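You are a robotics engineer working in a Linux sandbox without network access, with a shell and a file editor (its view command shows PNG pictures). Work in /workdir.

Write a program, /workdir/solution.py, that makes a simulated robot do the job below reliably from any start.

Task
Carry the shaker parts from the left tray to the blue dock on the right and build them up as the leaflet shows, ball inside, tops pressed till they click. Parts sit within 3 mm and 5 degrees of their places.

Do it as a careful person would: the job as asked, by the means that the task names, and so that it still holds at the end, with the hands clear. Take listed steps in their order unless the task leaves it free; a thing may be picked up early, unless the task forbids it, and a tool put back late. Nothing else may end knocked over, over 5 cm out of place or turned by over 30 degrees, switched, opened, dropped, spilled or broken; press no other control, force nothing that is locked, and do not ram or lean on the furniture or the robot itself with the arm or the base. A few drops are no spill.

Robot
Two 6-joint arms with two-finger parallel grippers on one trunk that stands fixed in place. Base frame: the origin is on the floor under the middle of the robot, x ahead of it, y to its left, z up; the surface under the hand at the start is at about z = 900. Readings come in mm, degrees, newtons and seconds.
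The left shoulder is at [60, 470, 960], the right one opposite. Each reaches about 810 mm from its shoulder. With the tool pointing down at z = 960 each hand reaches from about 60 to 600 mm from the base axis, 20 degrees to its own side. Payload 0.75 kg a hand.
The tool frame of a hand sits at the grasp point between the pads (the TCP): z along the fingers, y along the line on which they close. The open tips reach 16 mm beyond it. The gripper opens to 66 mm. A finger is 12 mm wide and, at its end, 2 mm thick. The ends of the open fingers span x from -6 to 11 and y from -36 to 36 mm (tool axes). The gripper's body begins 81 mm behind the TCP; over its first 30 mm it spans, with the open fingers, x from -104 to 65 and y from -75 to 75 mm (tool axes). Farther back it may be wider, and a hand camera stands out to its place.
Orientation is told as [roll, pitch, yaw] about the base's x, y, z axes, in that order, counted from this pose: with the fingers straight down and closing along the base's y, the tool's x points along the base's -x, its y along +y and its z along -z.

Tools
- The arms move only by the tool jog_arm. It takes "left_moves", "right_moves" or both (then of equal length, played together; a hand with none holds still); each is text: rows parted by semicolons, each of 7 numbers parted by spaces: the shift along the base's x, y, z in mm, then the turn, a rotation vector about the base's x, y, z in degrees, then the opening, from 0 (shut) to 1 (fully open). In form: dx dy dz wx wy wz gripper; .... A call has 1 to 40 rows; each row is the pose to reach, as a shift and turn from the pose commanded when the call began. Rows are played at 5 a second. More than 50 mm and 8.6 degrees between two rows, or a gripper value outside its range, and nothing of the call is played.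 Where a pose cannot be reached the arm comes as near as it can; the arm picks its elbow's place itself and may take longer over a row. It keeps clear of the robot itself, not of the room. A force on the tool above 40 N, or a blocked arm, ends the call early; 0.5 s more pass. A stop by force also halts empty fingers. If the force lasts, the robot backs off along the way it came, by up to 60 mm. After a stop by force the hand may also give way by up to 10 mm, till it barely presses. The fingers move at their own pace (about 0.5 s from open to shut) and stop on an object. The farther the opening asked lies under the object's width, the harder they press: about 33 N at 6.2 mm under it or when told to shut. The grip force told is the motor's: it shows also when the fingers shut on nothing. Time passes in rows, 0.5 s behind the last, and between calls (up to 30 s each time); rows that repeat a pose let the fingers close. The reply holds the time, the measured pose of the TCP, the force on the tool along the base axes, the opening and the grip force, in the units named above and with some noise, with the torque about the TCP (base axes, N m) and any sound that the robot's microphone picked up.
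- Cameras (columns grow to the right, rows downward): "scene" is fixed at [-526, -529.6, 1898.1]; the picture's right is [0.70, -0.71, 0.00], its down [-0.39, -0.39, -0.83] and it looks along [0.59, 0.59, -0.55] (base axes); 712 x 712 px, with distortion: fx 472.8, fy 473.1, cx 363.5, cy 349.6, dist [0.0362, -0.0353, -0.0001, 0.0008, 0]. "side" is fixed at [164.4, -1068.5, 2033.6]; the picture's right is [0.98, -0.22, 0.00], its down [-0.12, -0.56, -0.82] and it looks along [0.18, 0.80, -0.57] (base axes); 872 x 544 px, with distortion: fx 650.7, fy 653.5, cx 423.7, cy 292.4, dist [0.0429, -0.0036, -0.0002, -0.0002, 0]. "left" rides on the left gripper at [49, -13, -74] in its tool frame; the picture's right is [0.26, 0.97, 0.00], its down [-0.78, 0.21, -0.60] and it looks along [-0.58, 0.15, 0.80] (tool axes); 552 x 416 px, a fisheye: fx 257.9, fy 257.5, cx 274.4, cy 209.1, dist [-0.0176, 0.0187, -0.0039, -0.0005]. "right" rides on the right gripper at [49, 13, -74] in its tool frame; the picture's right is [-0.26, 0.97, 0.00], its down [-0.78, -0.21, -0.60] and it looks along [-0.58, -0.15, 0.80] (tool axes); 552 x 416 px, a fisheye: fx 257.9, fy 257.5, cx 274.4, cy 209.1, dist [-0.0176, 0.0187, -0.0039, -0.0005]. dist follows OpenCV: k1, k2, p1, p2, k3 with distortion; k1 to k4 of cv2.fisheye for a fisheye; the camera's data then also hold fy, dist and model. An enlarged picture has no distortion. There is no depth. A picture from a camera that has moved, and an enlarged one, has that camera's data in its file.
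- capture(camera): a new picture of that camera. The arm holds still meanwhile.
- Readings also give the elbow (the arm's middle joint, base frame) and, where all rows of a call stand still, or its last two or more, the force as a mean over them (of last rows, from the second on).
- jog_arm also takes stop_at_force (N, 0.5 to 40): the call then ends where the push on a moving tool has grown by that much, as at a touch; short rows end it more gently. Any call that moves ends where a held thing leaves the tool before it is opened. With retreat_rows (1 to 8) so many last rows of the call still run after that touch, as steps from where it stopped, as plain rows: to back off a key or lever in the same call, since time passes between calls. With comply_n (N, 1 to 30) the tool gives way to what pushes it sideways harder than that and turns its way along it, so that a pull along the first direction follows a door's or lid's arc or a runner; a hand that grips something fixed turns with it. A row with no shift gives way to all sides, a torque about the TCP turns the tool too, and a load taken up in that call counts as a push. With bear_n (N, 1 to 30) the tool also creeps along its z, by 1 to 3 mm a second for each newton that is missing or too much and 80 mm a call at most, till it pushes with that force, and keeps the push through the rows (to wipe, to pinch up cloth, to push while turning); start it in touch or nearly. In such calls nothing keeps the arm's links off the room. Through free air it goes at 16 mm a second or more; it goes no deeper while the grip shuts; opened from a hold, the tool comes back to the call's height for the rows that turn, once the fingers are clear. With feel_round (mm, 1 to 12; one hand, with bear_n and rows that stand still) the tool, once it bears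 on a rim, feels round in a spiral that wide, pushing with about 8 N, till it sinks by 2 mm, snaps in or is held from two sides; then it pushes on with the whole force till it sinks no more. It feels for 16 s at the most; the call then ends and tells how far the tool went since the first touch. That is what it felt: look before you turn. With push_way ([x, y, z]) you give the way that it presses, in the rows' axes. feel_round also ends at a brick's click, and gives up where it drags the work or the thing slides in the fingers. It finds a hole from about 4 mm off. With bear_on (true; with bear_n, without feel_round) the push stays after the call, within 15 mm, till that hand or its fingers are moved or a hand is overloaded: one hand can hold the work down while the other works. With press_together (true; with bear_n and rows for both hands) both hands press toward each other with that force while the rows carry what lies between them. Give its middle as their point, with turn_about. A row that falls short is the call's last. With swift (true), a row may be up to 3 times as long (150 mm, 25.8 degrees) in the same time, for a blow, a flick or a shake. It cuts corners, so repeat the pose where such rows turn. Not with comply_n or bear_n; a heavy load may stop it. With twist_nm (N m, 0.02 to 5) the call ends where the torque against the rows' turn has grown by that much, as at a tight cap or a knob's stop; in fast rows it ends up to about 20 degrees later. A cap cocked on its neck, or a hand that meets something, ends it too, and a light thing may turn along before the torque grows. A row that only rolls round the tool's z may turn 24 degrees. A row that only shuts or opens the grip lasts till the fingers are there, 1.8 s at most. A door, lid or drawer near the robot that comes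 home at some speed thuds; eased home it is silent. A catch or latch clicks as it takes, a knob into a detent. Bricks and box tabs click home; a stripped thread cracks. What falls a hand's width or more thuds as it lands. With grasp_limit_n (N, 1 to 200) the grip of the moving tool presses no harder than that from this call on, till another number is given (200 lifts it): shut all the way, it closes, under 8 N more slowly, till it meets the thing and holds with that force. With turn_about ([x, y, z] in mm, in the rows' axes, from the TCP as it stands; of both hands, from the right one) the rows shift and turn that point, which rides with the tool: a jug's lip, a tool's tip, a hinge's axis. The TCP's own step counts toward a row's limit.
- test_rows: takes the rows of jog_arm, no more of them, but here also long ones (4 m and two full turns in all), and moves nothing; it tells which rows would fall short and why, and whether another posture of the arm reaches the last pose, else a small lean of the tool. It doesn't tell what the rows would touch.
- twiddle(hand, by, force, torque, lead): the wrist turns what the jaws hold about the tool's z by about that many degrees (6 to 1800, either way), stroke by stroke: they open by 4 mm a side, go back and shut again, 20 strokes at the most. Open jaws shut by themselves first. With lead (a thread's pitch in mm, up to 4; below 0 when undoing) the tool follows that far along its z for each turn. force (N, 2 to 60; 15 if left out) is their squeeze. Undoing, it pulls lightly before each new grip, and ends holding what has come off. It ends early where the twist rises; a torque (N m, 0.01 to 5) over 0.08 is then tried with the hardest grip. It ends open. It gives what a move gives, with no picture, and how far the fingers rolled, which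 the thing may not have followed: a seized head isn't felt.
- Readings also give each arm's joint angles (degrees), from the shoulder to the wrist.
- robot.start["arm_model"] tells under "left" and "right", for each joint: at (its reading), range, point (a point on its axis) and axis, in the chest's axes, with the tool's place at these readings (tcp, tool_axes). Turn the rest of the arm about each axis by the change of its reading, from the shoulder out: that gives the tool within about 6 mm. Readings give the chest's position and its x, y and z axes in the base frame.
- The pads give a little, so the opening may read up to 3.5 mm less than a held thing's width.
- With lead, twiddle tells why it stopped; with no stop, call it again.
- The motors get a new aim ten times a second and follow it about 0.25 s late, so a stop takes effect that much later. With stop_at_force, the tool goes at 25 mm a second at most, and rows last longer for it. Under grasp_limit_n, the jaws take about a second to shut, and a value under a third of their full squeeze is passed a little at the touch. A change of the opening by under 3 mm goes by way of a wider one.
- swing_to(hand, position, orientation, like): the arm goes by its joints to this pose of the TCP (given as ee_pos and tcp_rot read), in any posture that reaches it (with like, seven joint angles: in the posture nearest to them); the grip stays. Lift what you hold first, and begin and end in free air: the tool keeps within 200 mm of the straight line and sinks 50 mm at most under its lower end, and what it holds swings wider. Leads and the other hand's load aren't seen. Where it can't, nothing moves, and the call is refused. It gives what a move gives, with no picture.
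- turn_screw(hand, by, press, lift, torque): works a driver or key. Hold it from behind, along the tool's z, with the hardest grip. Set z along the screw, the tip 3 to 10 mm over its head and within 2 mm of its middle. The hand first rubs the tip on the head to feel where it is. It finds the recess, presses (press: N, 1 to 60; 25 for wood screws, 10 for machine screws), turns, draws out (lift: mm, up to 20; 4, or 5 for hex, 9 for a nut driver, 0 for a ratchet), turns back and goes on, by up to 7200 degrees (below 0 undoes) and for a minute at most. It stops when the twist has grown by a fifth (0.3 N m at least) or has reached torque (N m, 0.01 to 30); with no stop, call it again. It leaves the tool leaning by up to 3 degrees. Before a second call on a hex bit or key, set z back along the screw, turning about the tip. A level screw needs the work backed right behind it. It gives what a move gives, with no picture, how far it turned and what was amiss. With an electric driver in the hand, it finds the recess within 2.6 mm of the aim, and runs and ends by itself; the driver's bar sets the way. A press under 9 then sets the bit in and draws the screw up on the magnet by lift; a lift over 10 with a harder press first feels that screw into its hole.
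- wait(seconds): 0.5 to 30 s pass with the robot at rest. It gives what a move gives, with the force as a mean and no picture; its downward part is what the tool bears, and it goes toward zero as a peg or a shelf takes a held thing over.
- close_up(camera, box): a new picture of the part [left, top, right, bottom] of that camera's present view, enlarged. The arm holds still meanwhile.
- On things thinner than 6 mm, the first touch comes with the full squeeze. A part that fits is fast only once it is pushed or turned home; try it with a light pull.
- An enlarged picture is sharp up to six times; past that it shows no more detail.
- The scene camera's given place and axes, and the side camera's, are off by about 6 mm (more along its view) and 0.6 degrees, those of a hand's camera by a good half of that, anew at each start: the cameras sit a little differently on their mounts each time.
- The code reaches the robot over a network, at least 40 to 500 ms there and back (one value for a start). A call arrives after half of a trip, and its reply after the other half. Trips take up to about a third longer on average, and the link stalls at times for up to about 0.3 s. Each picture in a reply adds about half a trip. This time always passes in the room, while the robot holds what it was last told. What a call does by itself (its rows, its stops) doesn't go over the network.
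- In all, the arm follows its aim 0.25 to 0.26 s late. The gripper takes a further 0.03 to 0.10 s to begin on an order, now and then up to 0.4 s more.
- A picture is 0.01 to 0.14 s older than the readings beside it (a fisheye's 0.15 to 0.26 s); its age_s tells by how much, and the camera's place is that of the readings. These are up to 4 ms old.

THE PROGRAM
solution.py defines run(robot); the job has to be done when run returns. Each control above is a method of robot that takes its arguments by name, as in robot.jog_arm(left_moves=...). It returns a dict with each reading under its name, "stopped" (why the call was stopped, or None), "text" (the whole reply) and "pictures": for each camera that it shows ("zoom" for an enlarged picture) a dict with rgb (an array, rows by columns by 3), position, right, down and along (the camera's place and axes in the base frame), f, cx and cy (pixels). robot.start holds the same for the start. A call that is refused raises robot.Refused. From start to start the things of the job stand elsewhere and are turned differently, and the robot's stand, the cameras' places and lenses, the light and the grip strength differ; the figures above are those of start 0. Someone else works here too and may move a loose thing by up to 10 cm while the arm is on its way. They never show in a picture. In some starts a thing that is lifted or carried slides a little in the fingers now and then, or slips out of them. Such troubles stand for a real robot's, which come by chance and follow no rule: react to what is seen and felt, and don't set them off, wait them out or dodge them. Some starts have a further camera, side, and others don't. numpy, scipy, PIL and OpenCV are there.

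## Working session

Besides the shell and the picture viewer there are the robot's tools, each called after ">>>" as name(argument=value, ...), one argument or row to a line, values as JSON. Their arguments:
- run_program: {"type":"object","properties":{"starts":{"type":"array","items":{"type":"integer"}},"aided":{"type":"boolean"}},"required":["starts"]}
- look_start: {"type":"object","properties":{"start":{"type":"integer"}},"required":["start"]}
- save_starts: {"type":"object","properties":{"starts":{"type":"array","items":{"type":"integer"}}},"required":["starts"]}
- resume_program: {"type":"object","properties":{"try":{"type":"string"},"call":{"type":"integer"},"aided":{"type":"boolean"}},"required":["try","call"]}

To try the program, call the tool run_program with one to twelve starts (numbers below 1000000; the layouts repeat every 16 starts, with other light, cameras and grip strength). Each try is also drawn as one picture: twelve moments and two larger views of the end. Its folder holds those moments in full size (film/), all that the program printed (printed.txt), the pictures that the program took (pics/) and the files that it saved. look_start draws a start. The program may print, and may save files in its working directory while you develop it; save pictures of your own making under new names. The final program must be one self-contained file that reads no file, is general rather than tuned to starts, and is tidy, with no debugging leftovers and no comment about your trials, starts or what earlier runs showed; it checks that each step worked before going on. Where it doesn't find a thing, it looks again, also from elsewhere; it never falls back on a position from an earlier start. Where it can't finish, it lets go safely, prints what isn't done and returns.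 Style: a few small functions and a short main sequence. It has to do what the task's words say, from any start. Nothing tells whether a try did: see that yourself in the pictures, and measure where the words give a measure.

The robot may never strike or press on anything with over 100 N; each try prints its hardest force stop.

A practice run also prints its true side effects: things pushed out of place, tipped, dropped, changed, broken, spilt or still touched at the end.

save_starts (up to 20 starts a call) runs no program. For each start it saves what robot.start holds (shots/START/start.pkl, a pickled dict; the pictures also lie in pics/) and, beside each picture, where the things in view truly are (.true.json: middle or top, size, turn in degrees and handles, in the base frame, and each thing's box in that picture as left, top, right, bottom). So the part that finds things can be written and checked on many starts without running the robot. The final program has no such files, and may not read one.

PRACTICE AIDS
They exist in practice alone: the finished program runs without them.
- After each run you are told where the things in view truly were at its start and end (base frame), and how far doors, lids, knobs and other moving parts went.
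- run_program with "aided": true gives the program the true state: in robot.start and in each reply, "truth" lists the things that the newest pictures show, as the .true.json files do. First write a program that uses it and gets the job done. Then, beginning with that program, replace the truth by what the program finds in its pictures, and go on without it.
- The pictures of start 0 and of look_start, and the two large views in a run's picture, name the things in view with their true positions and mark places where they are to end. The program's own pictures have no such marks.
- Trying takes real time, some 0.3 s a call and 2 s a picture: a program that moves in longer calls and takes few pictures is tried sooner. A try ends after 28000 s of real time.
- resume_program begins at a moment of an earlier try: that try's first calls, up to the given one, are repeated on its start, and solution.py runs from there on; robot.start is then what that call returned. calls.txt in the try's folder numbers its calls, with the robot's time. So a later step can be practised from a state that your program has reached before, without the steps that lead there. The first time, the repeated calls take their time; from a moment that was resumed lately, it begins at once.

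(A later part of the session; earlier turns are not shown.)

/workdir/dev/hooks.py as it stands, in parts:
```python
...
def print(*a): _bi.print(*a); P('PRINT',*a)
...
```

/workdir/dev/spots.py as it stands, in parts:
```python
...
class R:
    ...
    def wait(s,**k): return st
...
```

```bash
cd /workdir && sed -n 1000,1425p solution.py
```

```text
    if scene.fallen and scene.fallen not in scene.poses:
        notice(scene, arm, view, scene.fallen, spots, fallen=True)


def scan_for(scene, part, target, side):
    """Whether a fresh look at the target shows the part."""
    scene.poses.pop(part, None)
    scan(scene, target, side)
    return part in scene.poses


def confirmed(scene, part, first_side):
    """Whether another look shows the part in the same pose."""
    pose, spot = scene.poses[part], scene.spot(part)
    for side in sorted(SIDES, key=lambda side: side == first_side):
        if scan_for(scene, part, spot, side):
            if norm(place(scene.poses[part] - pose)) < 8:
                return True
            pose, spot = scene.poses[part], scene.spot(part)
    return False


def find(scene, part):
    """Look for the part where it was last seen, then all over the counter, till two looks agree."""
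    tray, dock = place(scene.plates[TRAY]), place(scene.plates[DOCK])
    centre = scene.spot(part) if part in scene.poses else tray
    nearby = [(centre, side) for side in SIDES if part in scene.poses]
    tiles = sorted((scene.lane(ahead, y) for ahead in (-50, 110)
                    for y in np.arange(tray[1] + 240, dock[1] - 200, -160)),
                   key=lambda tile: norm(tile - centre))
    for sweep in SIDES:
        for target, side in nearby + [(tile, sweep) for tile in tiles]:
            if scan_for(scene, part, target, side) and confirmed(scene, part, side):
                return
        scene.upset(part)
    raise Lost(f"the {part.name} is nowhere to be seen")


def find_plate(scene, arm, plate):
    for swing in (0, 30, -30):
        views = [look(scene, arm, np.array([400, y * arm.sign, COUNTER]), 450, swing, 25, 420)
                 for y in (450, 300, 150)]
        if sighting := clearest((spot_slab(view, plate) for view in views), 0.55):
            return sighting.pose
    raise Trouble(f"the {arm.side} hand sees no {plate.name}")


def calibrate(scene):
    """Each arm looks at its own plate from all round, then at the other one's."""
    left, right = scene.left, scene.right
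    calibration = Calibration([left, right])
    around = [(0, 5), (110, 5), (55, 35), (0, 25), (-110, 5), (-55, 35), (0, 40), (0, -5)]
    for arm, plate in [(right, DOCK), (left, TRAY), (left, DOCK), (right, TRAY)]:
        own = plate not in calibration.plates
        pose = find_plate(scene, arm, plate) if own else calibration.plates[plate]
        angles = around if own else [(0, 55), (-25 * arm.sign, 55), (15 * arm.sign, 45)]
        distance = 1.3 * plate.radius + 140 if own else 520
        for swing, slant in angles:
            view = look(scene, arm, place(pose), plate.radius + 45, swing, slant, distance)
            if not calibration.count(arm, FINGERTIPS):
                calibration.add_fingertips(arm, arm.snap(place(arm.pose), 55, with_fingers=True))
            calibration.add_plate(arm, view, plate)
            pose = calibration.plates.get(plate, pose)
        if own and calibration.count(arm, plate) < len(angles) / 2:
            raise Trouble(f"the {arm.side} arm could not be calibrated")
    for plate, pose in calibration.plates.items():
        scene.put_plate(plate, pose)


# ---------------------------------------------------------------- handling

PAD = np.array([3.5, 0, 12])    # where the fingers touch what they hold, in the tool's frame
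TIP = np.array([3.5, 0, 16])
GRIP = {TIN: 88, BALL: 16.5, STRAINER: 44.5, CAP: 14, JIGGER: 60}    # height of the pads on a part
LIFT = 36.0
EASY, AWKWARD, HOPELESS = 6, 40, 1e6    # degrees of awkwardness


def girth(part):
    """Width of what the fingers have to pass and hold."""
    return 2 * part.radius_at(np.linspace(GRIP[part], part.height)).max()


def gape(part):
    return min(girth(part) + 14, FULL_OPEN)


def hover(part, pose, tool):
    """How far the tool has to rise for its fingertips to be clear of the part."""
    return apply(pose, part.points)[:, 2].max() - apply(tool, TIP)[0, 2] + 18


def awkwardness(scene, arm, part, poses, holds):
    """What speaks against holding the part in each pose (rows) with each hold (columns)."""
    tools, centre = poses[:, None] @ inv(holds), part.centre(poses[0])
    costs = np.full(tools.shape[:2], np.inf)
    usable = (lean(tools) > 110) & (abs(tools[..., 2, 1]) <= abs(tools[..., 2, 1]).min() + 0.09)
    if not usable.any():
        return costs
    tools = tools[usable]
    ends = np.array([tools, raised(tools, 40)])
    ease = np.minimum(*map(arm.ease, ends))
    room = np.minimum(scene.room(apply(ends, hand_points(gape(part))), centre),
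                      scene.room(apply(ends, HAND), centre) - 10).min(0)
    swing = (bearing(tools[:, :3, 1]) - bearing(centre - arm.shoulder) + 90) % 360 - 180
    repeats = sum(np.exp(-(norm(gap(tools, tried), axis=1) / 30) ** 2) for tried in scene.tried)
    costs[usable] = (((180 - lean(tools)) / 20) ** 2 + (swing / 90) ** 2 + repeats / 4
                     + np.exp((8 - ease) / 4) + np.exp((14 - room) / 3))
    return costs


def drawback(scene, part, poses):
    """What speaks against leaving the part so: it will rock, or has to be turned once more."""
    away = (bearing(poses[:, :3, 2]) - bearing(place(poses) - scene.right.shoulder)) % 360 - 180
    rocking = 4 + (4 * lean(poses) / max(part.tipping, 1)) ** 2
    return np.select([lean(poses) < 1, lean(poses) < 45], [0, rocking], AWKWARD + (away / 30) ** 2)


def plan(scene, arm, part, targets):
    """The least awkwardness of taking the part to one of the target poses, and the grasp for it."""
    holds = inv(raised(attitude(0, np.arange(-180, 180, 5)) @ frame(-PAD), GRIP[part]))
    poses = scene.poses[part] @ SPINS
    first = awkwardness(scene, arm, part, poses, holds)
    handy = first.min(0) <= first.min() + AWKWARD
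    later = awkwardness(scene, arm, part, targets, holds[handy])
    costs = first[:, handy] + (later + drawback(scene, part, targets)[:, None]).min(0)
    pose, hold = np.unravel_index(costs.argmin(), costs.shape)
    return costs.min(), poses[pose] @ inv(holds[handy][hold])


def placing(scene, arm, targets):
    """The handiest of these poses for the load."""
    costs = awkwardness(scene, arm, arm.load, targets, arm.hold[None])[:, 0]
    return targets[np.argmin(costs + drawback(scene, arm.load, targets))]


def holding(arm):
    return arm.load is not None and arm.width > arm.opening + 2


def check_hold(scene, arm):
    """See how the load sits in the fingers now."""
    part, pose = arm.load, arm.pose @ arm.hold
    if not holding(arm):
        raise Trouble(f"the {part.name} is not in the {arm.side} hand")
    guesses = [(pose, HELD), (pose, ASKEW)]
    if part is BALL:    # close in from outside, or the outline is caught by reflections
        nearer = frame(4 * unit(place(arm.pose @ arm.mount) - BALL.centre(pose))) @ pose
        guesses = [(guess, HELD[:3] + STANDING[3:]) for guess in (nearer, pose)]
    pose = measure(scene, arm, part, *guesses)
    arm.hold = inv(arm.pose) @ pose


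def remeasure(scene, arm, part):
    pose = scene.poses[part]
    doubts = [STANDING, HELD] if lean(pose) > 3 else [STANDING]
    scene.poses[part] = measure(scene, arm, part, *((pose, doubt) for doubt in doubts))
    return scene.poses[part]


def pick(scene, arm, part, grasp):
    """Come down on the part, looking again on the way, then take and lift it."""
    scene.poses[part] = scene.poses[part] @ spun(bearing((inv(scene.poses[part]) @ grasp)[:3, 1]) - 90)
    hold, above = inv(grasp) @ scene.poses[part], hover(part, scene.poses[part], grasp)
    scene.tried.append(grasp)
    make_way(scene, arm)
    travel(scene, arm, raised(grasp, above + 20))
    for height, opening, within in [(above, FULL_OPEN, 2)] + 3 * [(0, gape(part), 1)]:
        grasp = remeasure(scene, arm, part) @ inv(hold)
        if norm(place(grasp - arm.pose)) < 3.5:
            break
        arm.grip(opening)
        arm.move(raised(grasp, height + 3), 8)
        arm.settle(raised(grasp, height), within)
    else:
        raise Trouble(f"the fingers did not get round the {part.name}")
    arm.load, arm.hold = part, inv(arm.pose) @ scene.poses.pop(part)
    arm.grip(girth(part) - 11, 5)
    arm.move(raised(arm.pose, LIFT), 10)
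    check_hold(scene, arm)


def release(scene, arm):
    part = arm.load
    arm.relax(arm.pose)
    scene.poses[part], arm.load = arm.pose @ arm.hold, None
    arm.grip(gape(part) if lean(scene.poses[part]) < 5 else FULL_OPEN, 6)
    arm.move(raised(arm.pose, hover(part, scene.poses[part], arm.pose) + 10), 8)
    arm.grip(FULL_OPEN)


def set_down(scene, arm, targets):
    part, target = arm.load, placing(scene, arm, targets)
    travel(scene, arm, raised(target @ inv(arm.hold), LIFT))
    with suppress(Unseen):
        check_hold(scene, arm)
    goal = target @ inv(arm.hold)
    arm.settle(raised(goal, 8), 3)
    arm.land(goal)
    if gap(arm.pose, goal)[2] > 12:
        raise Trouble(f"the {part.name} did not come down on the counter")
    if lean(target) > 1:
        scene.upset(part)
    release(scene, arm)


def free_spot(scene, part, arms):
    """The poses in which to leave the part: on a free place in reach, away from the counter's edge."""
    holds = inv(raised(attitude(0, np.array([0, 15, 30])) @ frame(-PAD), GRIP[part]))
    spots = np.array([scene.lane(*where) for where in grid([-45, 0, 25, 45], range(-170, 71, 40))])
    margins = np.minimum(scene.beyond(TRAY, spots), scene.beyond(DOCK, spots))
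    spots = frame(spots[margins > part.size + 10])
    wanted = 70 if part is scene.fallen else 40
    own = part.centre(scene.poses[part]) if part in scene.poses else None
    costs = [np.exp((wanted - scene.room(apply(raised(spot, wanted), part.points), own)) / 5)
             + sum(awkwardness(scene, arm, part, spot @ SPINS, holds).min() for arm in arms)
             for spot in spots]
    brink = (part.height / 45) ** 2 * np.exp((scene.lane(0, 0)[0] - spots[:, 0, 3]) / 45)
    return spots[np.argmin(costs + brink)] @ part.leavings()


# ---------------------------------------------------------------- the job

TOPS = (STRAINER, CAP)


def drop_off(scene, part):
    """Where the part's foot is when the hand lets go of it. The fingers cannot open down in the tin."""
    base, height = STEPS[part]
    return place(scene.poses[base] @ frame(UP * (TIN.height - 16 if part is BALL else height)))


def shift(scene, part):
    """Put the part down between the arms, as upright as one grasp can get it."""
    middle, spot, pose = scene.lane(0, 10), scene.spot(part), scene.poses[part]
    for target in np.linspace(middle, spot, int(norm(spot - middle) / 250) + 1, endpoint=False):
        scan(scene, target)
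    scene.put(part, pose)
    targets = free_spot(scene, part, scene.arms)
    options = [(*plan(scene, arm, part, targets), arm) for arm in scene.arms]
    cost, grasp, arm = min(options, key=lambda option: option[0])
    if cost > HOPELESS:
        raise Trouble(f"neither hand can get at the {part.name}")
    pick(scene, arm, part, grasp)
    set_down(scene, arm, targets)
    if part is scene.fallen:
        find(scene, part)
    else:
        scene.poses[part] = measure(scene, arm, part, (frame(scene.spot(part)), STANDING))


def fetch(scene, part):
    """Get the part upright into the right hand, by way of the counter where that takes it."""
    for bearable in [EASY] + 4 * [AWKWARD]:
        cost, grasp = plan(scene, scene.right, part, frame(drop_off(scene, part)) @ SPINS)
        if cost < bearable and lean(scene.poses[part]) < 30:
            return pick(scene, scene.right, part, grasp)
        shift(scene, part)
    raise Trouble(f"the right hand cannot get at the {part.name}")


def aim_anew(scene, part, target):
    """The part's target pose, shifted to where its base shows now."""
    base, before = STEPS[part][0], drop_off(scene, part)
    shape = MOUTH if base is TIN else base
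    scene.poses[base] = measure(scene, scene.right, shape, (scene.poses[base], SEATED))
    return frame(drop_off(scene, part) - before) @ target


def bring_over(scene, part):
    """Carry the part to just above its base. Gives the pose to lower it to."""
    arm, base = scene.right, STEPS[part][0]
    target = placing(scene, arm, frame(drop_off(scene, part)) @ SPINS)
    goal, clear = target @ inv(arm.hold), (scene.poses[base] - target)[2, 3] + base.height + 12
    aside = frame(25 * (part is STRAINER) * np.cross(goal[:3, 1], UP))    # or it would hide the tin
    travel(scene, arm, raised(aside @ goal, clear + 14))
    scene.tried.append(goal)
    target = aim_anew(scene, part, target)
    arm.move(raised(target @ inv(arm.hold), clear + 6), 15)
    check_hold(scene, arm)
    arm.settle(raised(target @ inv(arm.hold), clear), 1.5)
    return target


def put_in_ball(scene):
    """Centre the ball in the tin's mouth, against which its outline shows best, and let it go."""
    arm, target = scene.right, bring_over(scene, BALL)
    arm.land(target @ inv(arm.hold), beyond=-9)
    check_hold(scene, arm)
    arm.land(aim_anew(scene, BALL, target) @ inv(arm.hold), beyond=0)
    arm.grip(girth(BALL) + 3, 10)
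    arm.grip(girth(BALL) - 11, 2)
    arm.move(raised(arm.pose, 50), 8)
    if holding(arm):
        raise Trouble("the ball stayed in the hand")
    scene.poses[BALL], arm.load = scene.goal(BALL), None


def put_on(scene, part):
    """Put the part onto its base. A top slides the last bit by itself, so as not to tilt the tin."""
    arm = scene.right
    for _ in range(4):
        target = bring_over(scene, part)
        arm.land(target @ inv(arm.hold), beyond=-3.5 if part in TOPS else 6)
        check_hold(scene, arm)
        goal = target @ inv(arm.hold)
        if gap(arm.pose, goal)[2] < 5:
            arm.relax(goal)
            return release(scene, arm)
        arm.relax(arm.pose)
    raise Trouble(f"the {part.name} does not go onto the {STEPS[part][0].name}")


def tamp(scene, part):
    """Press a top that lies loose on its base home with the fingertips."""
    arm, top = scene.right, place(scene.poses[part]) + UP * part.height
    goal = frame(top) @ attitude(bearing(top - arm.shoulder), 0) @ frame(-TIP)
    travel(scene, arm, raised(goal, 30))
    arm.grip(12)
    arm.settle(raised(goal, 8), 1.5)
    arm.land(goal)
    arm.press(goal)
    arm.relax(goal)
    arm.move(raised(goal, 30), 8)


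def sits_right(scene, part):
    pose = scene.poses[part]
    return lean(pose) < 4 and norm(place(pose - scene.goal(part))) < (9 if part is BALL else 3)


def seen_at_goal(scene, part):
    """Whether the part shows at or about its place, from one side or another."""
    arm, goal, seen = scene.right, scene.goal(part), False
    guesses = [(goal, STANDING)] if part is BALL else [(goal, SEATED), (raised(goal, 6), ASKEW)]
    for swing in (0, -50, 50):
        approach(scene, arm, part.centre(goal), swing, *((0, 260) if part is BALL else (35, 200)))
        sighting = sight(scene, arm, part, *guesses)
        if sighting.match > part.least_match:
            scene.poses[part], seen = sighting.pose, True
        if sighting.match < 0.3 or seen and sits_right(scene, part):
            break
    return seen


def verify(scene, part):
    if not (seen_at_goal(scene, part) and sits_right(scene, part)):
        scene.built = [other for other in scene.built if other is not part]
        scene.upset(part)
        raise Trouble(f"the {part.name} does not sit right")


def install(scene, part):
    """One step of the leaflet. After a mishap, the part may have got to its place by itself."""
    near = part in scene.poses and norm(place(scene.poses[part] - scene.goal(part))[:2]) < 80
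    if not (near and seen_at_goal(scene, part)):
        find(scene, part)
    if not sits_right(scene, part):
        fetch(scene, part)
        scene.right.clicks = 0
        if part is BALL:
            put_in_ball(scene)
        else:
            put_on(scene, part)
        verify(scene, part)
    if part in TOPS:
        tamp(scene, part)
        if not scene.right.clicks:
            raise Trouble(f"the {part.name} did not click")
        verify(scene, part)
    scene.built.append(part)
    scene.right.clicks, scene.tried = 0, []


def let_go(scene, arm):
    """Put what the hand still holds on the counter, and take the hand away."""
    part = arm.load
    if holding(arm):
        set_down(scene, arm, free_spot(scene, part, [arm]))
    elif part:
        scene.poses[part], arm.load = frame(scene.on_ground(place(arm.pose)[None])[0]), None
    if part:
        scene.upset(part)
    park(scene, arm)


def take_stock(scene):
    """After a mishap: empty the hands, and see whether tray and dock lie where they did."""
    for arm in scene.arms:
        let_go(scene, arm)
    for arm, plate in [(scene.left, TRAY), (scene.right, DOCK)]:
        known = scene.plates[plate]
        view = look(scene, arm, place(known), plate.radius + 100, 0, 20, 1.3 * plate.radius + 200)
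        if (sighting := sight_slab(view, plate, known, 0.1)) and norm(gap(sighting.pose, known)) > 3:
            scene.put_plate(plate, sighting.pose)


def persist(scene, part, mishaps):
    for attempt in range(18):
        try:
            if attempt:
                take_stock(scene)
            return install(scene, part)
        except Lost:
            raise
        except mishaps as trouble:
            print(f"Mishap: {trouble}.")
    raise Lost(f"too many mishaps with the {part.name}")


def run(robot):
    scene, mishaps = Scene(Arm(robot, "left"), Arm(robot, "right")), (Trouble, robot.Refused)
    try:
        calibrate(scene)
        for part in STEPS:
            persist(scene, part, mishaps)
        verify(scene, CAP)    # it stays in place only as long as the whole shaker does
    except mishaps as trouble:
        print(f"Giving up: {trouble}.")
    for arm in scene.arms:
        try:
            let_go(scene, arm)
        except mishaps as trouble:
            print(f"The {arm.side} hand could not be put away: {trouble}.")
    undone = [part.name for part in STEPS if part not in scene.built]
    print(f"Not done: {', '.join(undone)}." if undone else "The shaker is built.")
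```

```bash
cd /workdir && sed -n '560,618p' runs/074_start17618/calls.txt | awk '{printf "%s %s %s | ", $1,$2,$4}'; head -3 runs/074_start17618/calls.txt; ls dev
```

```text
560 878.9 jog_arm | 561 879.8 jog_arm | 562 880.8 jog_arm | 563 882.1 wait | 564 882.4 close_up | 565 886.0 jog_arm | 566 888.4 jog_arm | 567 889.8 jog_arm | 568 891.2 jog_arm | 569 893.0 jog_arm | 570 894.2 wait | 571 894.5 close_up | 572 897.4 jog_arm | 573 898.7 jog_arm | 574 900.3 jog_arm | 575 901.9 jog_arm | 576 902.9 jog_arm | 577 903.9 jog_arm | 578 904.9 jog_arm | 579 905.9 jog_arm | 580 906.8 jog_arm | 581 907.8 jog_arm | 582 908.7 jog_arm | 583 909.7 jog_arm | 584 910.7 jog_arm | 585 911.6 jog_arm | 586 912.6 jog_arm | 587 913.6 jog_arm | 588 914.5 jog_arm | 589 915.5 jog_arm | 590 916.5 jog_arm | 591 917.5 jog_arm | 592 918.5 jog_arm | 593 919.4 jog_arm | 594 920.4 jog_arm | 595 921.4 jog_arm | 596 922.3 jog_arm | 597 923.3 jog_arm | 598 924.3 jog_arm | 599 925.3 jog_arm | 600 926.2 jog_arm | 601 927.2 jog_arm | 602 928.2 jog_arm | 603 929.1 jog_arm | 604 930.1 jog_arm | 605 931.1 jog_arm | 606 932.0 jog_arm | 607 933.2 jog_arm | 608 934.2 jog_arm | 609 935.1 jog_arm | 610 936.1 jog_arm | 611 938.0 jog_arm | 612 940.0 jog_arm | 613 941.6 jog_arm | 614 942.9 wait | 615 943.1 close_up | 616 946.9 jog_arm | 617 948.9 jog_arm | 618 950.2 wait | 1 1.2 s wait
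2 1.4 s capture
3 2.8 s wait
CAL.pkl
KNOWN.pkl
PAIRS.pkl
X.pkl
an1.py
an2.py
ball.py
ball10.py
ball11.py
ball12.py
ball2.py
ball3.py
ball4.py
ball5.py
ball6.py
ball7.py
ball8.py
ball9.py
base.py
bias.py
bias2.py
build.sh
cal.py
cal1.pkl
cal2.py
caldata.py
calm.py
calm2.py
caltest.py
cand.py
cn.py
cn2.py
cn3.py
cups.py
cut.py
det.py
drop.py
ev.py
exp1.py
exp2.py
exp3.py
exp4.py
exp5.py
exp6.py
exp7.py
exp8.py
exp9.py
expball.py
expjit.py
explib.py
expo.py
exppluck.py
exprel.py
expstep.py
exptamp.py
fallen.py
falls.py
fitlib.py
flip.py
hollow.py
hooks.py
jit.py
known.py
landrep.py
leaf.py
lk.py
margins.py
mk.py
mode.txt
multi.py
nud.py
obs.pkl
off.py
pairs.py
pairs2.py
peek.py
pl.py
plantest.py
pp.py
prof.py
quality.pkl
quality.py
rep.sh
replay.py
rim.py
rim2.py
rim3.py
sh.py
slab2.py
slides.py
spots.py
steps.py
sub.py
t.py
thin.py
tin2.py
unaided.py
vario.py
```

```bash
cd /workdir && cat dev/exppluck.py | head -60; echo ------; cat dev/exptamp.py | head -60
```

```text
# ======== development: plucking the tin
def offs(scene):
    arm=scene.right; approach(scene,arm,BALL.centre(scene.goal(BALL)),0,0,260)
    b=sight(scene,arm,BALL,(scene.goal(BALL),STANDING)); t={o['name']:o for o in LAST['truth']}
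    return b.pose,np.subtract(t['chilling ball']['centre'],t['shaker tin']['centre'])[:2],t['shaker tin']['centre']
def pluck(scene,d,side):
    arm=scene.right
    def aim():
        top=place(scene.poses[TIN]@frame(UP*(TIN.height-6)))
        return frame(top)@attitude(bearing(top-arm.shoulder),0)@frame([0,3*side,0]-TIP)
    travel(scene,arm,raised(aim(),25)); arm.settle(raised(aim(),14),1.5)
    scene.poses[TIN]=measure(scene,arm,MOUTH,(scene.poses[TIN],SEATED)); goal=aim()
    arm.land(goal,beyond=0); arm.centre(goal)
    w=2*(TIN.radius_at(TIN.height-6)+3-d)
    arm.grip(w,6); arm.rest(); w1=arm.width
    tipped=measure(scene,arm,MOUTH,(scene.poses[TIN],HELD))
    sh=(inv(goal)@(tipped-scene.poses[TIN])@frame(UP*TIN.height))[:3,3]
    arm.grip(FULL_OPEN); arm.land(goal,beyond=0)
    back=measure(scene,arm,MOUTH,(scene.poses[TIN],SEATED))
    sb=(inv(goal)@(back-scene.poses[TIN])@frame(UP*TIN.height))[:3,3]
    arm.move(raised(goal,30),8)
    return goal,w1-w,sh,sb
def _run(robot):
    scene, mishaps = Scene(Arm(robot,'left'), Arm(robot,'right')), (Trouble, robot.Refused); calibrate(scene); arm=scene.right
    for part in(TIN,BALL): persist(scene,part,mishaps)
    p,t,c=offs(scene); P('EXP start',place(p-scene.goal(BALL)),t,c)
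    for k,d in enumerate(DD):
        side=1 if k%2 else -1
        goal,dw,sh,sb=pluck(scene,d,side); p,t,c=offs(scene)
        P('EXP',d,side,'dw %.1f'%dw,'tipped',sh[:2]*side,'back',sb[:2]*side,'ball',place(p)[:2],'true(tool)',(goal[:2,:2].T@t)*side,c[:2])
DD=[1,1,1.5,1.5,2,2,2.5,2.5,3,3,2,2,1.5,1.5]
------


# ======== development: loose tops and tamping
def TT(arm):
    r=arm.robot.close_up(camera=arm.side,box=[176,108,376,308]); t={o['name']:o for o in r['truth']}
    return [(n[-4:],t[n]['centre'],t[n]['tilt']) for n in('chilling ball','shaker tin','strainer top','shaker cap') if n in t and t[n]['centre'][1]<0]
def _run(robot):
    scene, mishaps = Scene(Arm(robot,'left'), Arm(robot,'right')), (Trouble, robot.Refused); calibrate(scene); arm=scene.right
    for part in(TIN,BALL): persist(scene,part,mishaps)
    for part in TOPS:
        try:
            find(scene,part)
            for k in range(4):
                fetch(scene,part); P('EXP picked',*TT(arm)); put_on(scene,part); P('EXP put',*TT(arm)); verify(scene,part); P('EXP gap',gap(scene.poses[part],scene.goal(part))[:3],lean(scene.poses[part]))
        except mishaps as e: print(e); take_stock(scene)
        persist(scene,part,mishaps); P('EXP clicked',*TT(arm))
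        globals()['FIRM']=16
        for k in range(2):
            tamp(scene,part); P('EXP tamped',*TT(arm))
        globals()['FIRM']=33
```

```bash
cd /workdir && cat > dev/explatch.py <<'EOF'
def run(robot):
    def show(tag, w):
        r=robot.close_up(camera='right',box=[126,58,426,358])
        print(tag,[(o['name'][-5:],o['centre'],o['tilt']) for o in r['truth'] if o['name'] in('chilling ball','shaker tin','strainer top','shaker cap') and o['centre'][1]<-200],[w.get('right_'+k) for k in('ee_pos','width','ft_force')],w.get('heard'),w.get('stopped'))
    def go(z,g,n=1,**k):
        return robot.jog_arm(right_moves='; '.join(f'0 0 {z*(i+1)/n:.2f} 0 0 0 {g/66:.3f}' for i in list(range(n))+[n-1,n-1]),**k)
    show('start',robot.start)
    tot=0
    for k in range(40):
        w=go(-2,12); tot+=2
        if k%2 or w.get('heard'): show(f'press{k}',w)
        if w['right_ft_force'][2]>34: break
    w=go(tot,12,8); show('up',w)
    w=go(0,50,3)
    w=go(-26,50,8); show('round',w)
    w=go(0,23,5); show('grip',w)
    for k in range(4):
        w=go(10,23,5); show('pull',w)
EOF
cp dev/explatch.py solution.py
```

```text
(no output)
```

>>> resume_program(
  try="074_start17618",
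  call=575,
  aided=true,
)

```text
start 17618: the program ran to its end; ended at 957 s after 47 calls; force stops 0; side effects: sk cap is still touched; picture: runs/075_start17618/film.png
truly, at the start (base frame, mm): shaker tin middle [421.0, 320.0, 957.0], turned -156.0 degrees; chilling ball middle [514.0, 359.0, 916.0], turned 33.0 degrees; copper jigger middle [301.0, 334.0, 939.0], turned 41.0 degrees; strainer top middle [407.0, 167.0, 926.0], turned 40.0 degrees; shaker cap middle [240.0, 415.0, 911.0], turned -57.0 degrees; drying tray middle [355.0, 385.0, 906.0], turned -90.0 degrees; plastic cup middle [350.0, 610.0, 944.0], turned -90.0 degrees; shaker dock middle [370.0, -270.0, 920.0], turned -90.0 degrees; plastic cup middle [460.0, 610.0, 944.0], turned 10.0 degrees; sponge middle [320.0, -710.0, 916.0]; lane two send button middle [571.0, 302.0, 902.0], slid to -0.0 (shut 0.0, open 2.0); plastic cup middle [310.0, 710.0, 944.0], turned 60.0 degrees; lane five send button middle [579.0, -394.0, 902.0], slid to -0.0 (shut 0.0, open 2.0); plastic cup middle [420.0, 700.0, 944.0], turned -40.0 degrees; lane one send button middle [600.0, 537.0, 902.0], slid to -0.0 (shut 0.0, open 2.0); lane six send button middle [613.0, -627.0, 902.0], slid to -0.0 (shut 0.0, open 2.0)
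truly, at the end (base frame, mm): shaker tin middle [370.0, -238.0, 969.0], turned 161.0 degrees; chilling ball middle [369.0, -238.0, 936.0], turned -27.0 degrees; copper jigger middle [301.0, 334.0, 939.0], turned 41.0 degrees; strainer top middle [370.0, -239.0, 1081.0], turned 6.0 degrees; shaker cap middle [369.0, -240.0, 1105.0], turned -136.0 degrees; shaker dock middle [370.0, -270.0, 920.0], turned -90.0 degrees; lane four send button middle [561.0, -161.0, 902.0], slid to -0.0 (shut 0.0, open 2.0); drying tray middle [355.0, 385.0, 906.0], turned -90.0 degrees; plastic cup middle [350.0, 610.0, 944.0], turned -90.0 degrees; lane five send button middle [579.0, -394.0, 902.0], slid to -0.0 (shut 0.0, open 2.0); plastic cup middle [460.0, 610.0, 944.0], turned 10.0 degrees; plastic cup middle [310.0, 710.0, 944.0], turned 60.0 degrees; plastic cup middle [420.0, 700.0, 944.0], turned -40.0 degrees; lane three send button middle [557.0, 70.0, 902.0], slid to -0.0 (shut 0.0, open 2.0)
truly, parts that move: lane two send button slides from 0 (shut) to 2 (open) mm: -0 at the start, -0 to -0 on the way, -0 at the end; lane five send button slides from 0 (shut) to 2 (open) mm: -0 at the start, -0 to -0 on the way, -0 at the end; lane one send button slides from 0 (shut) to 2 (open) mm: -0 at the start, -0 to -0 on the way, -0 at the end; lane six send button slides from 0 (shut) to 2 (open) mm: -0 at the start, -0 to -0 on the way, -0 at the end; lane four send button slides from 0 (shut) to 2 (open) mm: -0 at the start, -0 to -0 on the way, -0 at the end; lane three send button slides from 0 (shut) to 2 (open) mm: -0 at the start, -0 to -0 on the way, -0 at the end
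373.2, -228.9, 1091.1], 11.5, [5.6, 3.7, 17.8]] None None
press13 [('r tin', [370.0, -238.0, 969.0], 0), (' ball', [366.0, -241.0, 936.0], 14), ('r top', [370.0, -239.0, 1039.0], 0), ('r cap', [369.0, -239.0, 1064.0], 1)] [[373.9, -228.5, 1091.1], 11.5, [4.8, 3.5, 19.9]] None None
press15 [('r tin', [370.0, -238.0, 968.0], 0), (' ball', [366.0, -241.0, 936.0], 14), ('r top', [370.0, -238.0, 1039.0], 0), ('r cap', [369.0, -238.0, 1063.0], 0)] [[373.8, -228.4, 1091.1], 11.5, [4.1, 4.3, 24.4]] None None
press17 [('r tin', [370.0, -238.0, 968.0], 0), (' ball', [366.0, -240.0, 936.0], 15), ('r top', [370.0, -238.0, 1039.0], 0), ('r cap', [369.0, -239.0, 1063.0], 0)] [[373.7, -228.6, 1091.2], 11.5, [5.3, 3.6, 29.1]] None None
press19 [('r tin', [370.0, -238.0, 968.0], 0), (' ball', [366.0, -240.0, 936.0], 14), ('r top', [370.0, -238.0, 1039.0], 0), ('r cap', [370.0, -238.0, 1063.0], 0)] [[373.8, -228.6, 1091.3], 11.5, [5.5, 3.3, 33.6]] None None
up [('r tin', [370.0, -238.0, 969.0], 0), (' ball', [370.0, -238.0, 936.0], 3), ('r top', [370.0, -238.0, 1039.0], 0), ('r cap', [370.0, -238.0, 1064.0], 0)] [[372.1, -229.5, 1109.0], 11.5, [-5.5, -4.3, -3.8]] pop None
round [('r tin', [370.0, -238.0, 969.0], 0), (' ball', [370.0, -238.0, 936.0], 3), ('r top', [370.0, -238.0, 1039.0], 0), ('r cap', [370.0, -238.0, 1064.0], 0)] [[373.9, -228.6, 1080.2], 49.5, [3.8, 1.9, 2.9]] None None
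grip [('r tin', [370.0, -238.0, 969.0], 0), (' ball', [370.0, -238.0, 936.0], 3), ('r top', [370.0, -239.0, 1039.0], 0), ('r cap', [370.0, -239.0, 1064.0], 0)] [[373.5, -228.7, 1079.4], 32.6, [2.5, 1.6, 6.5]] None None
pull [('r tin', [370.0, -238.0, 969.0], 0), (' ball', [369.0, -238.0, 936.0], 3), ('r top', [370.0, -239.0, 1048.0], 0), ('r cap', [369.0, -239.0, 1073.0], 0)] [[373.0, -228.8, 1088.8], 32.6, [-4.1, -3.9, -4.2]] None None
pull [('r tin', [370.0, -238.0, 969.0], 0), (' ball', [369.0, -238.0, 936.0], 3), ('r top', [369.0, -239.0, 1061.0], 1), ('r cap', [369.0, -239.0, 1086.0], 1)] [[372.6, -229.3, 1101.5], 32.6, [-5.4, -4.0, -5.1]] None None
pull [('r tin', [370.0, -238.0, 969.0], 0), (' ball', [369.0, -238.0, 936.0], 3), ('r top', [369.0, -240.0, 1070.0], 1), ('r cap', [369.0, -240.0, 1095.0], 1)] [[372.2, -229.6, 1110.8], 32.6, [-4.7, -4.1, -5.0]] None None
pull [('r tin', [370.0, -238.0, 969.0], 0), (' ball', [369.0, -238.0, 936.0], 3), ('r top', [369.0, -239.0, 1081.0], 1), ('r cap', [369.0, -240.0, 1105.0], 1)] [[372.4, -229.1, 1121.1], 32.6, [-5.2, -4.0, -5.7]] None None
```

```bash
cd /workdir && cp solution_074.py solution.py; cat runs/075_start17618/printed.txt; echo; grep -l -w "pop" runs/*/printed.txt | head -40; cat dev/hooks.py
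```

```text
start [('r tin', [371.0, -238.0, 969.0], 0), (' ball', [371.0, -238.0, 936.0], 0), ('r top', [371.0, -238.0, 1039.0], 0), ('r cap', [371.0, -238.0, 1064.0], 0)] [[376.2, -226.2, 1097.1], 11.5, [6.4, 5.4, 4.3]] None None
press1 [('r tin', [371.0, -238.0, 969.0], 0), (' ball', [371.0, -238.0, 936.0], 0), ('r top', [371.0, -238.0, 1039.0], 0), ('r cap', [371.0, -238.0, 1064.0], 0)] [[376.1, -226.5, 1093.6], 11.5, [7.4, 5.5, 3.5]] None None
press3 [('r tin', [371.0, -238.0, 969.0], 0), (' ball', [371.0, -238.0, 936.0], 0), ('r top', [371.0, -238.0, 1039.0], 0), ('r cap', [371.0, -238.0, 1064.0], 0)] [[375.7, -227.3, 1090.5], 11.5, [7.1, 5.2, 4.6]] None None
press5 [('r tin', [371.0, -238.0, 969.0], 0), (' ball', [370.0, -239.0, 936.0], 1), ('r top', [370.0, -238.0, 1039.0], 0), ('r cap', [370.0, -239.0, 1064.0], 0)] [[375.1, -227.7, 1091.0], 11.5, [4.8, 4.9, 7.0]] None None
press7 [('r tin', [371.0, -238.0, 969.0], 0), (' ball', [370.0, -239.0, 936.0], 1), ('r top', [371.0, -238.0, 1039.0], 0), ('r cap', [370.0, -238.0, 1064.0], 0)] [[375.3, -227.6, 1091.0], 11.5, [6.2, 5.1, 12.0]] None None
press9 [('r tin', [371.0, -238.0, 969.0], 0), (' ball', [370.0, -239.0, 936.0], 1), ('r top', [370.0, -238.0, 1039.0], 0), ('r cap', [370.0, -238.0, 1064.0], 0)] [[375.1, -227.8, 1091.1], 11.5, [5.2, 4.1, 15.1]] None None
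press11 [('r tin', [370.0, -239.0, 969.0], 1), (' ball', [367.0, -241.0, 936.0], 15), ('r top', [369.0, -239.0, 1039.0], 1), ('r cap', [369.0, -239.0, 1064.0], 1)] [[373.2, -228.9, 1091.1], 11.5, [5.6, 3.7, 17.8]] None None
press13 [('r tin', [370.0, -238.0, 969.0], 0), (' ball', [366.0, -241.0, 936.0], 14), ('r top', [370.0, -239.0, 1039.0], 0), ('r cap', [369.0, -239.0, 1064.0], 1)] [[373.9, -228.5, 1091.1], 11.5, [4.8, 3.5, 19.9]] None None
press15 [('r tin', [370.0, -238.0, 968.0], 0), (' ball', [366.0, -241.0, 936.0], 14), ('r top', [370.0, -238.0, 1039.0], 0), ('r cap', [369.0, -238.0, 1063.0], 0)] [[373.8, -228.4, 1091.1], 11.5, [4.1, 4.3, 24.4]] None None
press17 [('r tin', [370.0, -238.0, 968.0], 0), (' ball', [366.0, -240.0, 936.0], 15), ('r top', [370.0, -238.0, 1039.0], 0), ('r cap', [369.0, -239.0, 1063.0], 0)] [[373.7, -228.6, 1091.2], 11.5, [5.3, 3.6, 29.1]] None None
press19 [('r tin', [370.0, -238.0, 968.0], 0), (' ball', [366.0, -240.0, 936.0], 14), ('r top', [370.0, -238.0, 1039.0], 0), ('r cap', [370.0, -238.0, 1063.0], 0)] [[373.8, -228.6, 1091.3], 11.5, [5.5, 3.3, 33.6]] None None
up [('r tin', [370.0, -238.0, 969.0], 0), (' ball', [370.0, -238.0, 936.0], 3), ('r top', [370.0, -238.0, 1039.0], 0), ('r cap', [370.0, -238.0, 1064.0], 0)] [[372.1, -229.5, 1109.0], 11.5, [-5.5, -4.3, -3.8]] pop None
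round [('r tin', [370.0, -238.0, 969.0], 0), (' ball', [370.0, -238.0, 936.0], 3), ('r top', [370.0, -238.0, 1039.0], 0), ('r cap', [370.0, -238.0, 1064.0], 0)] [[373.9, -228.6, 1080.2], 49.5, [3.8, 1.9, 2.9]] None None
grip [('r tin', [370.0, -238.0, 969.0], 0), (' ball', [370.0, -238.0, 936.0], 3), ('r top', [370.0, -239.0, 1039.0], 0), ('r cap', [370.0, -239.0, 1064.0], 0)] [[373.5, -228.7, 1079.4], 32.6, [2.5, 1.6, 6.5]] None None
pull [('r tin', [370.0, -238.0, 969.0], 0), (' ball', [369.0, -238.0, 936.0], 3), ('r top', [370.0, -239.0, 1048.0], 0), ('r cap', [369.0, -239.0, 1073.0], 0)] [[373.0, -228.8, 1088.8], 32.6, [-4.1, -3.9, -4.2]] None None
pull [('r tin', [370.0, -238.0, 969.0], 0), (' ball', [369.0, -238.0, 936.0], 3), ('r top', [369.0, -239.0, 1061.0], 1), ('r cap', [369.0, -239.0, 1086.0], 1)] [[372.6, -229.3, 1101.5], 32.6, [-5.4, -4.0, -5.1]] None None
pull [('r tin', [370.0, -238.0, 969.0], 0), (' ball', [369.0, -238.0, 936.0], 3), ('r top', [369.0, -240.0, 1070.0], 1), ('r cap', [369.0, -240.0, 1095.0], 1)] [[372.2, -229.6, 1110.8], 32.6, [-4.7, -4.1, -5.0]] None None
pull [('r tin', [370.0, -238.0, 969.0], 0), (' ball', [369.0, -238.0, 936.0], 3), ('r top', [369.0, -239.0, 1081.0], 1), ('r cap', [369.0, -240.0, 1105.0], 1)] [[372.4, -229.1, 1121.1], 32.6, [-5.2, -4.0, -5.7]] None None

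runs/075_start17618/printed.txt


# ======== development hooks
import pickle as _pk, time as _time, sys as _sys, builtins as _bi
np.set_printoptions(precision=2,suppress=True,linewidth=200)
LOG=[]; PLAYS=[]; OUT={}; CALLS=[0]; LAST={}
def P(*a): _bi.print(f'[{CALLS[0]}]',*a,file=open('out.txt','a'))
def print(*a): _bi.print(*a); P('PRINT',*a)
def _stack(n=9):
    f=_sys._getframe(2); o=[]
    while f and len(o)<n:
        if not f.f_code.co_name.startswith(('_','<')): o.append(f.f_code.co_name)
        f=f.f_back
    return o
TN={"tin's mouth":'shaker tin','tin':'shaker tin','ball':'chilling ball','strainer':'strainer top','cap':'shaker cap','jigger':'copper jigger'}
class _Spy:
    def __init__(s,r): s._r=r; s.start=r.start; s.Refused=r.Refused
    def __getattr__(s,n):
        f=getattr(s._r,n)
        def _g(**k):
            CALLS[0]+=1; r=f(**k)
            if r.get('heard'): P('HEARD',r['heard'],n,_stack(4),r.get('right_ft_force'))
            if r.get('stopped'): P('STOPPED',r['stopped'],_stack())
            if 'short' in r.get('text',''): P('TEXT',r['text'][:400])
            if n in('capture','close_up'):
                LAST['truth']=r.get('truth') or []
                for t in LAST['truth']:
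                    if t['name'] in TN.values() and t['centre'][2]<890: raise Lost('dev: off the counter')
                    if t['name'] in('shaker dock','drying tray'):
                        o=LAST.setdefault(t['name'],t['centre'])
                        if norm(np.subtract(o,t['centre']))>2.5: P('MOVED',t['name'],o,t['centre']); LAST[t['name']]=t['centre']
            LAST['clock']=r.get('clock',LAST.get('clock')); return r
        return _g
_vinit=View.__init__
def _vi(self,picture,*a,**k):
    _vinit(self,picture,*a,**k); self.picture=picture
View.__init__=_vi
_snap=Arm.snap
def _sn(self,target,radius,*a,**k):
    v=_snap(self,target,radius,*a,**k)
    p=dict(v.picture); p['png']=cv2.imencode('.png',p.pop('rgb'))[1]
    LOG.append(dict(side=self.side,joints=self.joints,errors=self.errors,width=self.width,target=np.array(target),radius=radius,pic=p,pose=self.pose,camera=v.camera,told_mount=self.told_mount,call=CALLS[0],stack=_stack(),truth=LAST.get('truth')))
    return v
Arm.snap=_sn
_play=Arm.play
def _pl(self,*a,**k):
    try: return _play(self,*a,**k)
    finally: PLAYS.append(dict(side=self.side,q=self.joints,aim=self.aim,pose=self.pose,push=self.push,width=self.width,call=CALLS[0],stack=_stack()))
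Arm.play=_pl
_bf=best_fit; MATCHES=[]
def best_fit(view,shape,guess,doubt,others):
    s=_bf(view,shape,guess,doubt,others); MATCHES.append(round(float(s.match),2)); LAST['others']=others; return s
_sight=sight
def sight(scene,arm,shape,*guesses):
    MATCHES.clear(); s=_sight(scene,arm,shape,*guesses); (guess,doubt),others=guesses[0],LAST['others']; t=[(t['centre'],t.get('tilt')) for t in LAST.get('truth',[]) if t['name']==TN.get(shape.name)]
    LOG[-1].update(items=[(shape.name,s.pose)],match=s.match,guess=guess,doubt=doubt,others=[(o.name,p) for o,p in others])
    P(f'  #{len(LOG)-1}',LOG[-1]['side'][0],'/'.join([n for n in LOG[-1]['stack'] if n not in('sight','sightings','measure','remeasure')][:2]),shape.name,'%.2f'%s.match,*([MATCHES] if len(MATCHES)>1 else []),'d',gap(s.pose,guess)[:5],'at',place(s.pose@shape.middle).round(1),'lean %.1f'%lean(s.pose),*t)
    return s
def _trace(name,fmt):
    f=globals()[name]
    def _w(*a,**k):
        r=f(*a,**k); P(name,fmt(a,r)); return r
    globals()[name]=_w
_trace('scan',lambda a,r:(a[1:3],[s.name for s in a[0].poses if s in a[0].loose()],len(a[0].cups)))
_trace('pick',lambda a,r:(a[1].side,a[2].name,'tilt %.0f width %.1f'%(180-lean(a[3]),a[1].width)))
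_trace('free_spot',lambda a,r:a[1].centre(r[0]))
_trace('plan',lambda a,r:(a[1].side,a[2].name,'%.1f'%r[0],'tilt %.0f'%(180-lean(r[1]))))
_trace('placing',lambda a,r:'lean %.0f tilt %.0f'%(lean(r),180-lean(r@inv(a[1].hold))))
_trace('seen_at_goal',lambda a,r:(a[1].name,r))
_trace('tamp',lambda a,r:a[1].name)
_land=Arm.land
def _ld(self,goal,*a,**k):
    _land(self,goal,*a,**k); P('landed',gap(self.pose,goal)[:3],self.push)
Arm.land=_ld
_trace('install',lambda a,r:(a[1].name,LAST['clock']))
_cal=calibrate
def calibrate(scene):
    key=round(float(np.sum(scene.left.robot.start['pictures']['scene']['position']))+scene.left.robot.start['pictures']['scene']['f'],1)
    if key in globals().get('KNOWN',{}):
        c=Calibration([scene.left,scene.right]); c.plates={DOCK:None,TRAY:None}; c.assume(np.array(KNOWN[key]))
        for pl,po in c.plates.items(): scene.put_plate(pl,po)
    else: _cal(scene)
    OUT['key']=key; OUT['x']=np.concatenate([scene.left.errors,scene.right.errors]+[(*p[:2,3],bearing(p[:3,0])) for p in scene.plates.values()]); P('calibrated',OUT['x'][36:])
_run=run
def run(robot):
    t=_time.time()
    try: _run(_Spy(robot))
    finally:
        P('real %.0f cpu %.0f'%(_time.time()-t,_time.process_time()),'pictures',len(LOG))
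        st=dict(robot.start); st['pictures']={k:dict(v,rgb=np.zeros(v['rgb'].shape[:2]+(0,))) for k,v in st.get('pictures',{}).items()}
        _pk.dump(dict(log=LOG,start=st,plays=PLAYS,**OUT),open('log.pkl','wb'))
```

```bash
cd /workdir && grep -h HEARD runs/*/out.txt | awk '{print $3,$4,$5,$6,$7}' | sed 's/\[[-0-9].*//' | sort | uniq -c | sort -rn | head -40; grep -H "HEARD.*pop" runs/*/out.txt | head -20
```

```text
    195 snap jog_arm ['play', 'nudge', 'press',
      4 thud jog_arm ['play', 'grip', 'put_in_ball',
      3 thud jog_arm ['play', 'follow', 'travel',
      1 thud jog_arm ['play', 'follow', 'move',
      1 snap jog_arm ['play', 'nudge', 'land',
```

```bash
cd /workdir && ls runs | awk -F_ '{print $1}' | uniq -c | awk '{printf "%s:%s ",$2,$1}'; echo; for d in runs/06[7-9]* runs/07[1-3]*; do echo == $d; tail -n 12 $d/printed.txt | cut -c1-330; done 2>/dev/null | head -90
```

```text
002:1 003:1 004:3 006:2 007:2 008:2 009:1 010:6 011:2 012:5 013:2 014:1 015:1 016:4 017:1 018:4 019:6 020:6 021:3 022:3 023:4 024:8 025:8 026:1 027:7 028:4 029:1 030:2 031:10 032:3 033:12 034:12 040:10 041:12 042:2 043:12 044:4 045:1 046:1 047:1 048:6 049:1 050:6 051:4 052:12 053:1 054:1 055:1 056:1 057:1 058:1 059:1 060:1 061:1 062:1 063:12 064:1 065:1 066:12 067:1 068:1 069:1 070:12 071:1 072:1 073:4 074:12 075:1 
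== runs/067_start14404
[('r tin', [421.0, -338.0, 969.0], 0, -169.0), (' ball', [424.0, -336.0, 936.0], 18, 58.0), ('r top', [421.0, -338.0, 1040.0], 0, 47.0)] [[386.9, -346.7, 1148.7], [-0.1, -21.0, 18.6], 65.6, [4.7, 1.8, 4.3]]
== runs/068_start14414
[('r tin', [421.0, -337.0, 969.0], 0, 123.0), (' ball', [423.0, -337.0, 936.0], 154, -106.0), ('r top', [420.0, -338.0, 1040.0], 0, -152.0)] [[383.3, -347.3, 1154.9], [0.4, -22.4, 18.4], 66.2, [4.4, 2.1, 3.2]]
== runs/069_start14404
[('r tin', [421.0, -338.0, 969.0], 1, -168.0), (' ball', [425.0, -336.0, 936.0], 21, 59.0), ('r top', [422.0, -337.0, 1042.0], 1, 47.0)] [[421.7, -337.7, 1075.2], [-0.4, -16.9, 18.7], 26.4, [3.0, 1.2, 2.6]]
== runs/071_start16003
[('top', [371.0, -438.0, 1039.0], 0), ('cap', [371.0, -439.0, 1064.0], 0)] [[370.4, -437.2, 1075.6], 33.0, [1.6, 1.1, 2.1]] None None
[{'name': 'shaker cap', 'centre': [371.0, -439.0, 1064.0], 'size': [34.0, 34.0, 23.0], 'yaw': 178.0, 'tilt': 0, 'foot_top_z': [1052.0, 1075.0]}]
[('top', [372.0, -438.0, 1039.0], 1), ('cap', [373.0, -439.0, 1063.0], 1)] [[371.7, -437.3, 1075.0], 33.0, [1.4, 2.3, 11.3]] None None
[('top', [372.0, -438.0, 1039.0], 1), ('cap', [372.0, -439.0, 1062.0], 0)] [[371.1, -437.3, 1074.2], 33.0, [1.8, 1.0, 12.3]] snap None
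[('top', [373.0, -438.0, 1039.0], 1), ('cap', [373.0, -438.0, 1063.0], 1)] [[372.0, -437.5, 1073.8], 33.0, [-0.4, 0.4, 15.1]] None None
[('top', [373.0, -438.0, 1039.0], 1), ('cap', [373.0, -438.0, 1063.0], 1)] [[371.8, -437.5, 1073.6], 33.0, [0.5, 0.6, 18.2]] None None
[('top', [373.0, -438.0, 1039.0], 1), ('cap', [373.0, -438.0, 1063.0], 1)] [[372.2, -437.4, 1071.6], 33.0, [-0.1, 1.5, 18.8]] None None
[('top', [373.0, -438.0, 1039.0], 1), ('cap', [373.0, -438.0, 1063.0], 1)] [[372.4, -437.3, 1069.1], 33.0, [0.6, -0.7, 19.0]] None None
[('top', [372.0, -438.0, 1039.0], 0), ('cap', [372.0, -438.0, 1062.0], 1)] [[372.3, -437.2, 1065.7], 33.0, [1.3, 0.1, 19.3]] None None
[('top', [372.0, -438.0, 1039.0], 1), ('cap', [373.0, -438.0, 1062.0], 1)] [[372.7, -437.4, 1064.5], 32.7, [0.3, 0.8, 22.5]] None None
[('top', [373.0, -438.0, 1039.0], 1), ('cap', [373.0, -438.0, 1062.0], 1)] [[373.0, -437.3, 1064.3], 32.7, [0.3, -0.5, 26.1]] None None
[('top', [373.0, -438.0, 1039.0], 1), ('cap', [373.0, -438.0, 1063.0], 1)] [[373.6, -437.3, 1064.1], 32.8, [-1.9, 0.2, 31.6]] None None
== runs/072_start16003
[([371.0, -439.0, 1064.0], 0)] [[370.4, -437.2, 1075.2], 33.0, [-0.4, -0.2, 0.6]] None None
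8]
right_elbow: [7.7, -474.9, 1262.8]
right joints allow a turn about the tool's z of: [170.0, -180.0]
chest position: [0.1, 0.0, 959.9]
chest axes: [[1.0, 0.0, 0.0], [0.0, 1.0, 0.0], [0.0, 0.0, 1.0]]
[([371.0, -438.0, 1064.0], 0)] [[369.7, -437.4, 1104.4], 48.0, [-4.0, 0.4, -4.0]] snap None
[([372.0, -438.0, 1064.0], 0)] [[371.4, -437.3, 1093.0], 13.0, [2.0, 0.4, 8.4]] None None
[([372.0, -438.0, 1064.0], 0)] [[372.0, -437.2, 1092.6], 13.0, [2.3, 0.5, 11.7]] None None
[([373.0, -438.0, 1064.0], 1)] [[372.0, -437.3, 1092.6], 13.0, [0.6, -0.2, 15.2]] None None
[([373.0, -438.0, 1064.0], 1)] [[372.1, -437.3, 1092.5], 13.0, [0.3, 0.3, 17.0]] None None
[([373.0, -438.0, 1064.0], 1)] [[372.3, -437.4, 1092.5], 13.0, [1.6, 0.0, 22.2]] None None
== runs/073_start11219
== runs/073_start14404
== runs/073_start14414
== runs/073_start16005
```

```bash
cd /workdir && cat > dev/exppull.py <<'EOF'
def run(robot):
    def show(tag, w):
        r=robot.close_up(camera='right',box=[126,58,426,358])
        print(tag,[(o['name'][-3:],o['centre'][2]) for o in r['truth'] if o['name'] in('chilling ball','shaker tin','strainer top','shaker cap') and o['centre'][1]<-200],[w.get('right_'+k) for k in('ee_pos','width','ft_force')],w.get('heard'),w.get('stopped'))
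    def go(d,g,n=1,**k):
        return robot.jog_arm(right_moves='; '.join(' '.join(f'{v*(i+1)/n:.2f}' for v in d)+f' 0 0 0 {g/66:.3f}' for i in list(range(n))+[n-1,n-1]),**k)
    w=robot.wait(seconds=0.5); show('start',w); p=list(w['right_ee_pos']); p[2]-=41
    w=go((0,0,0),52,3)
    for k in range(6):
        d=[(a-b)*0.8 for a,b in zip(p,w['right_ee_pos'])]
        w=go(d,52,6 if k==0 else 1)
    show('round',w)
    w=go((0,0,0),23,6); show('grip',w)
    for k in range(3):
        w=go((0,0,10),23,5); show('pull',w)
EOF
cp dev/exppull.py solution.py
```

```text
(no output)
```

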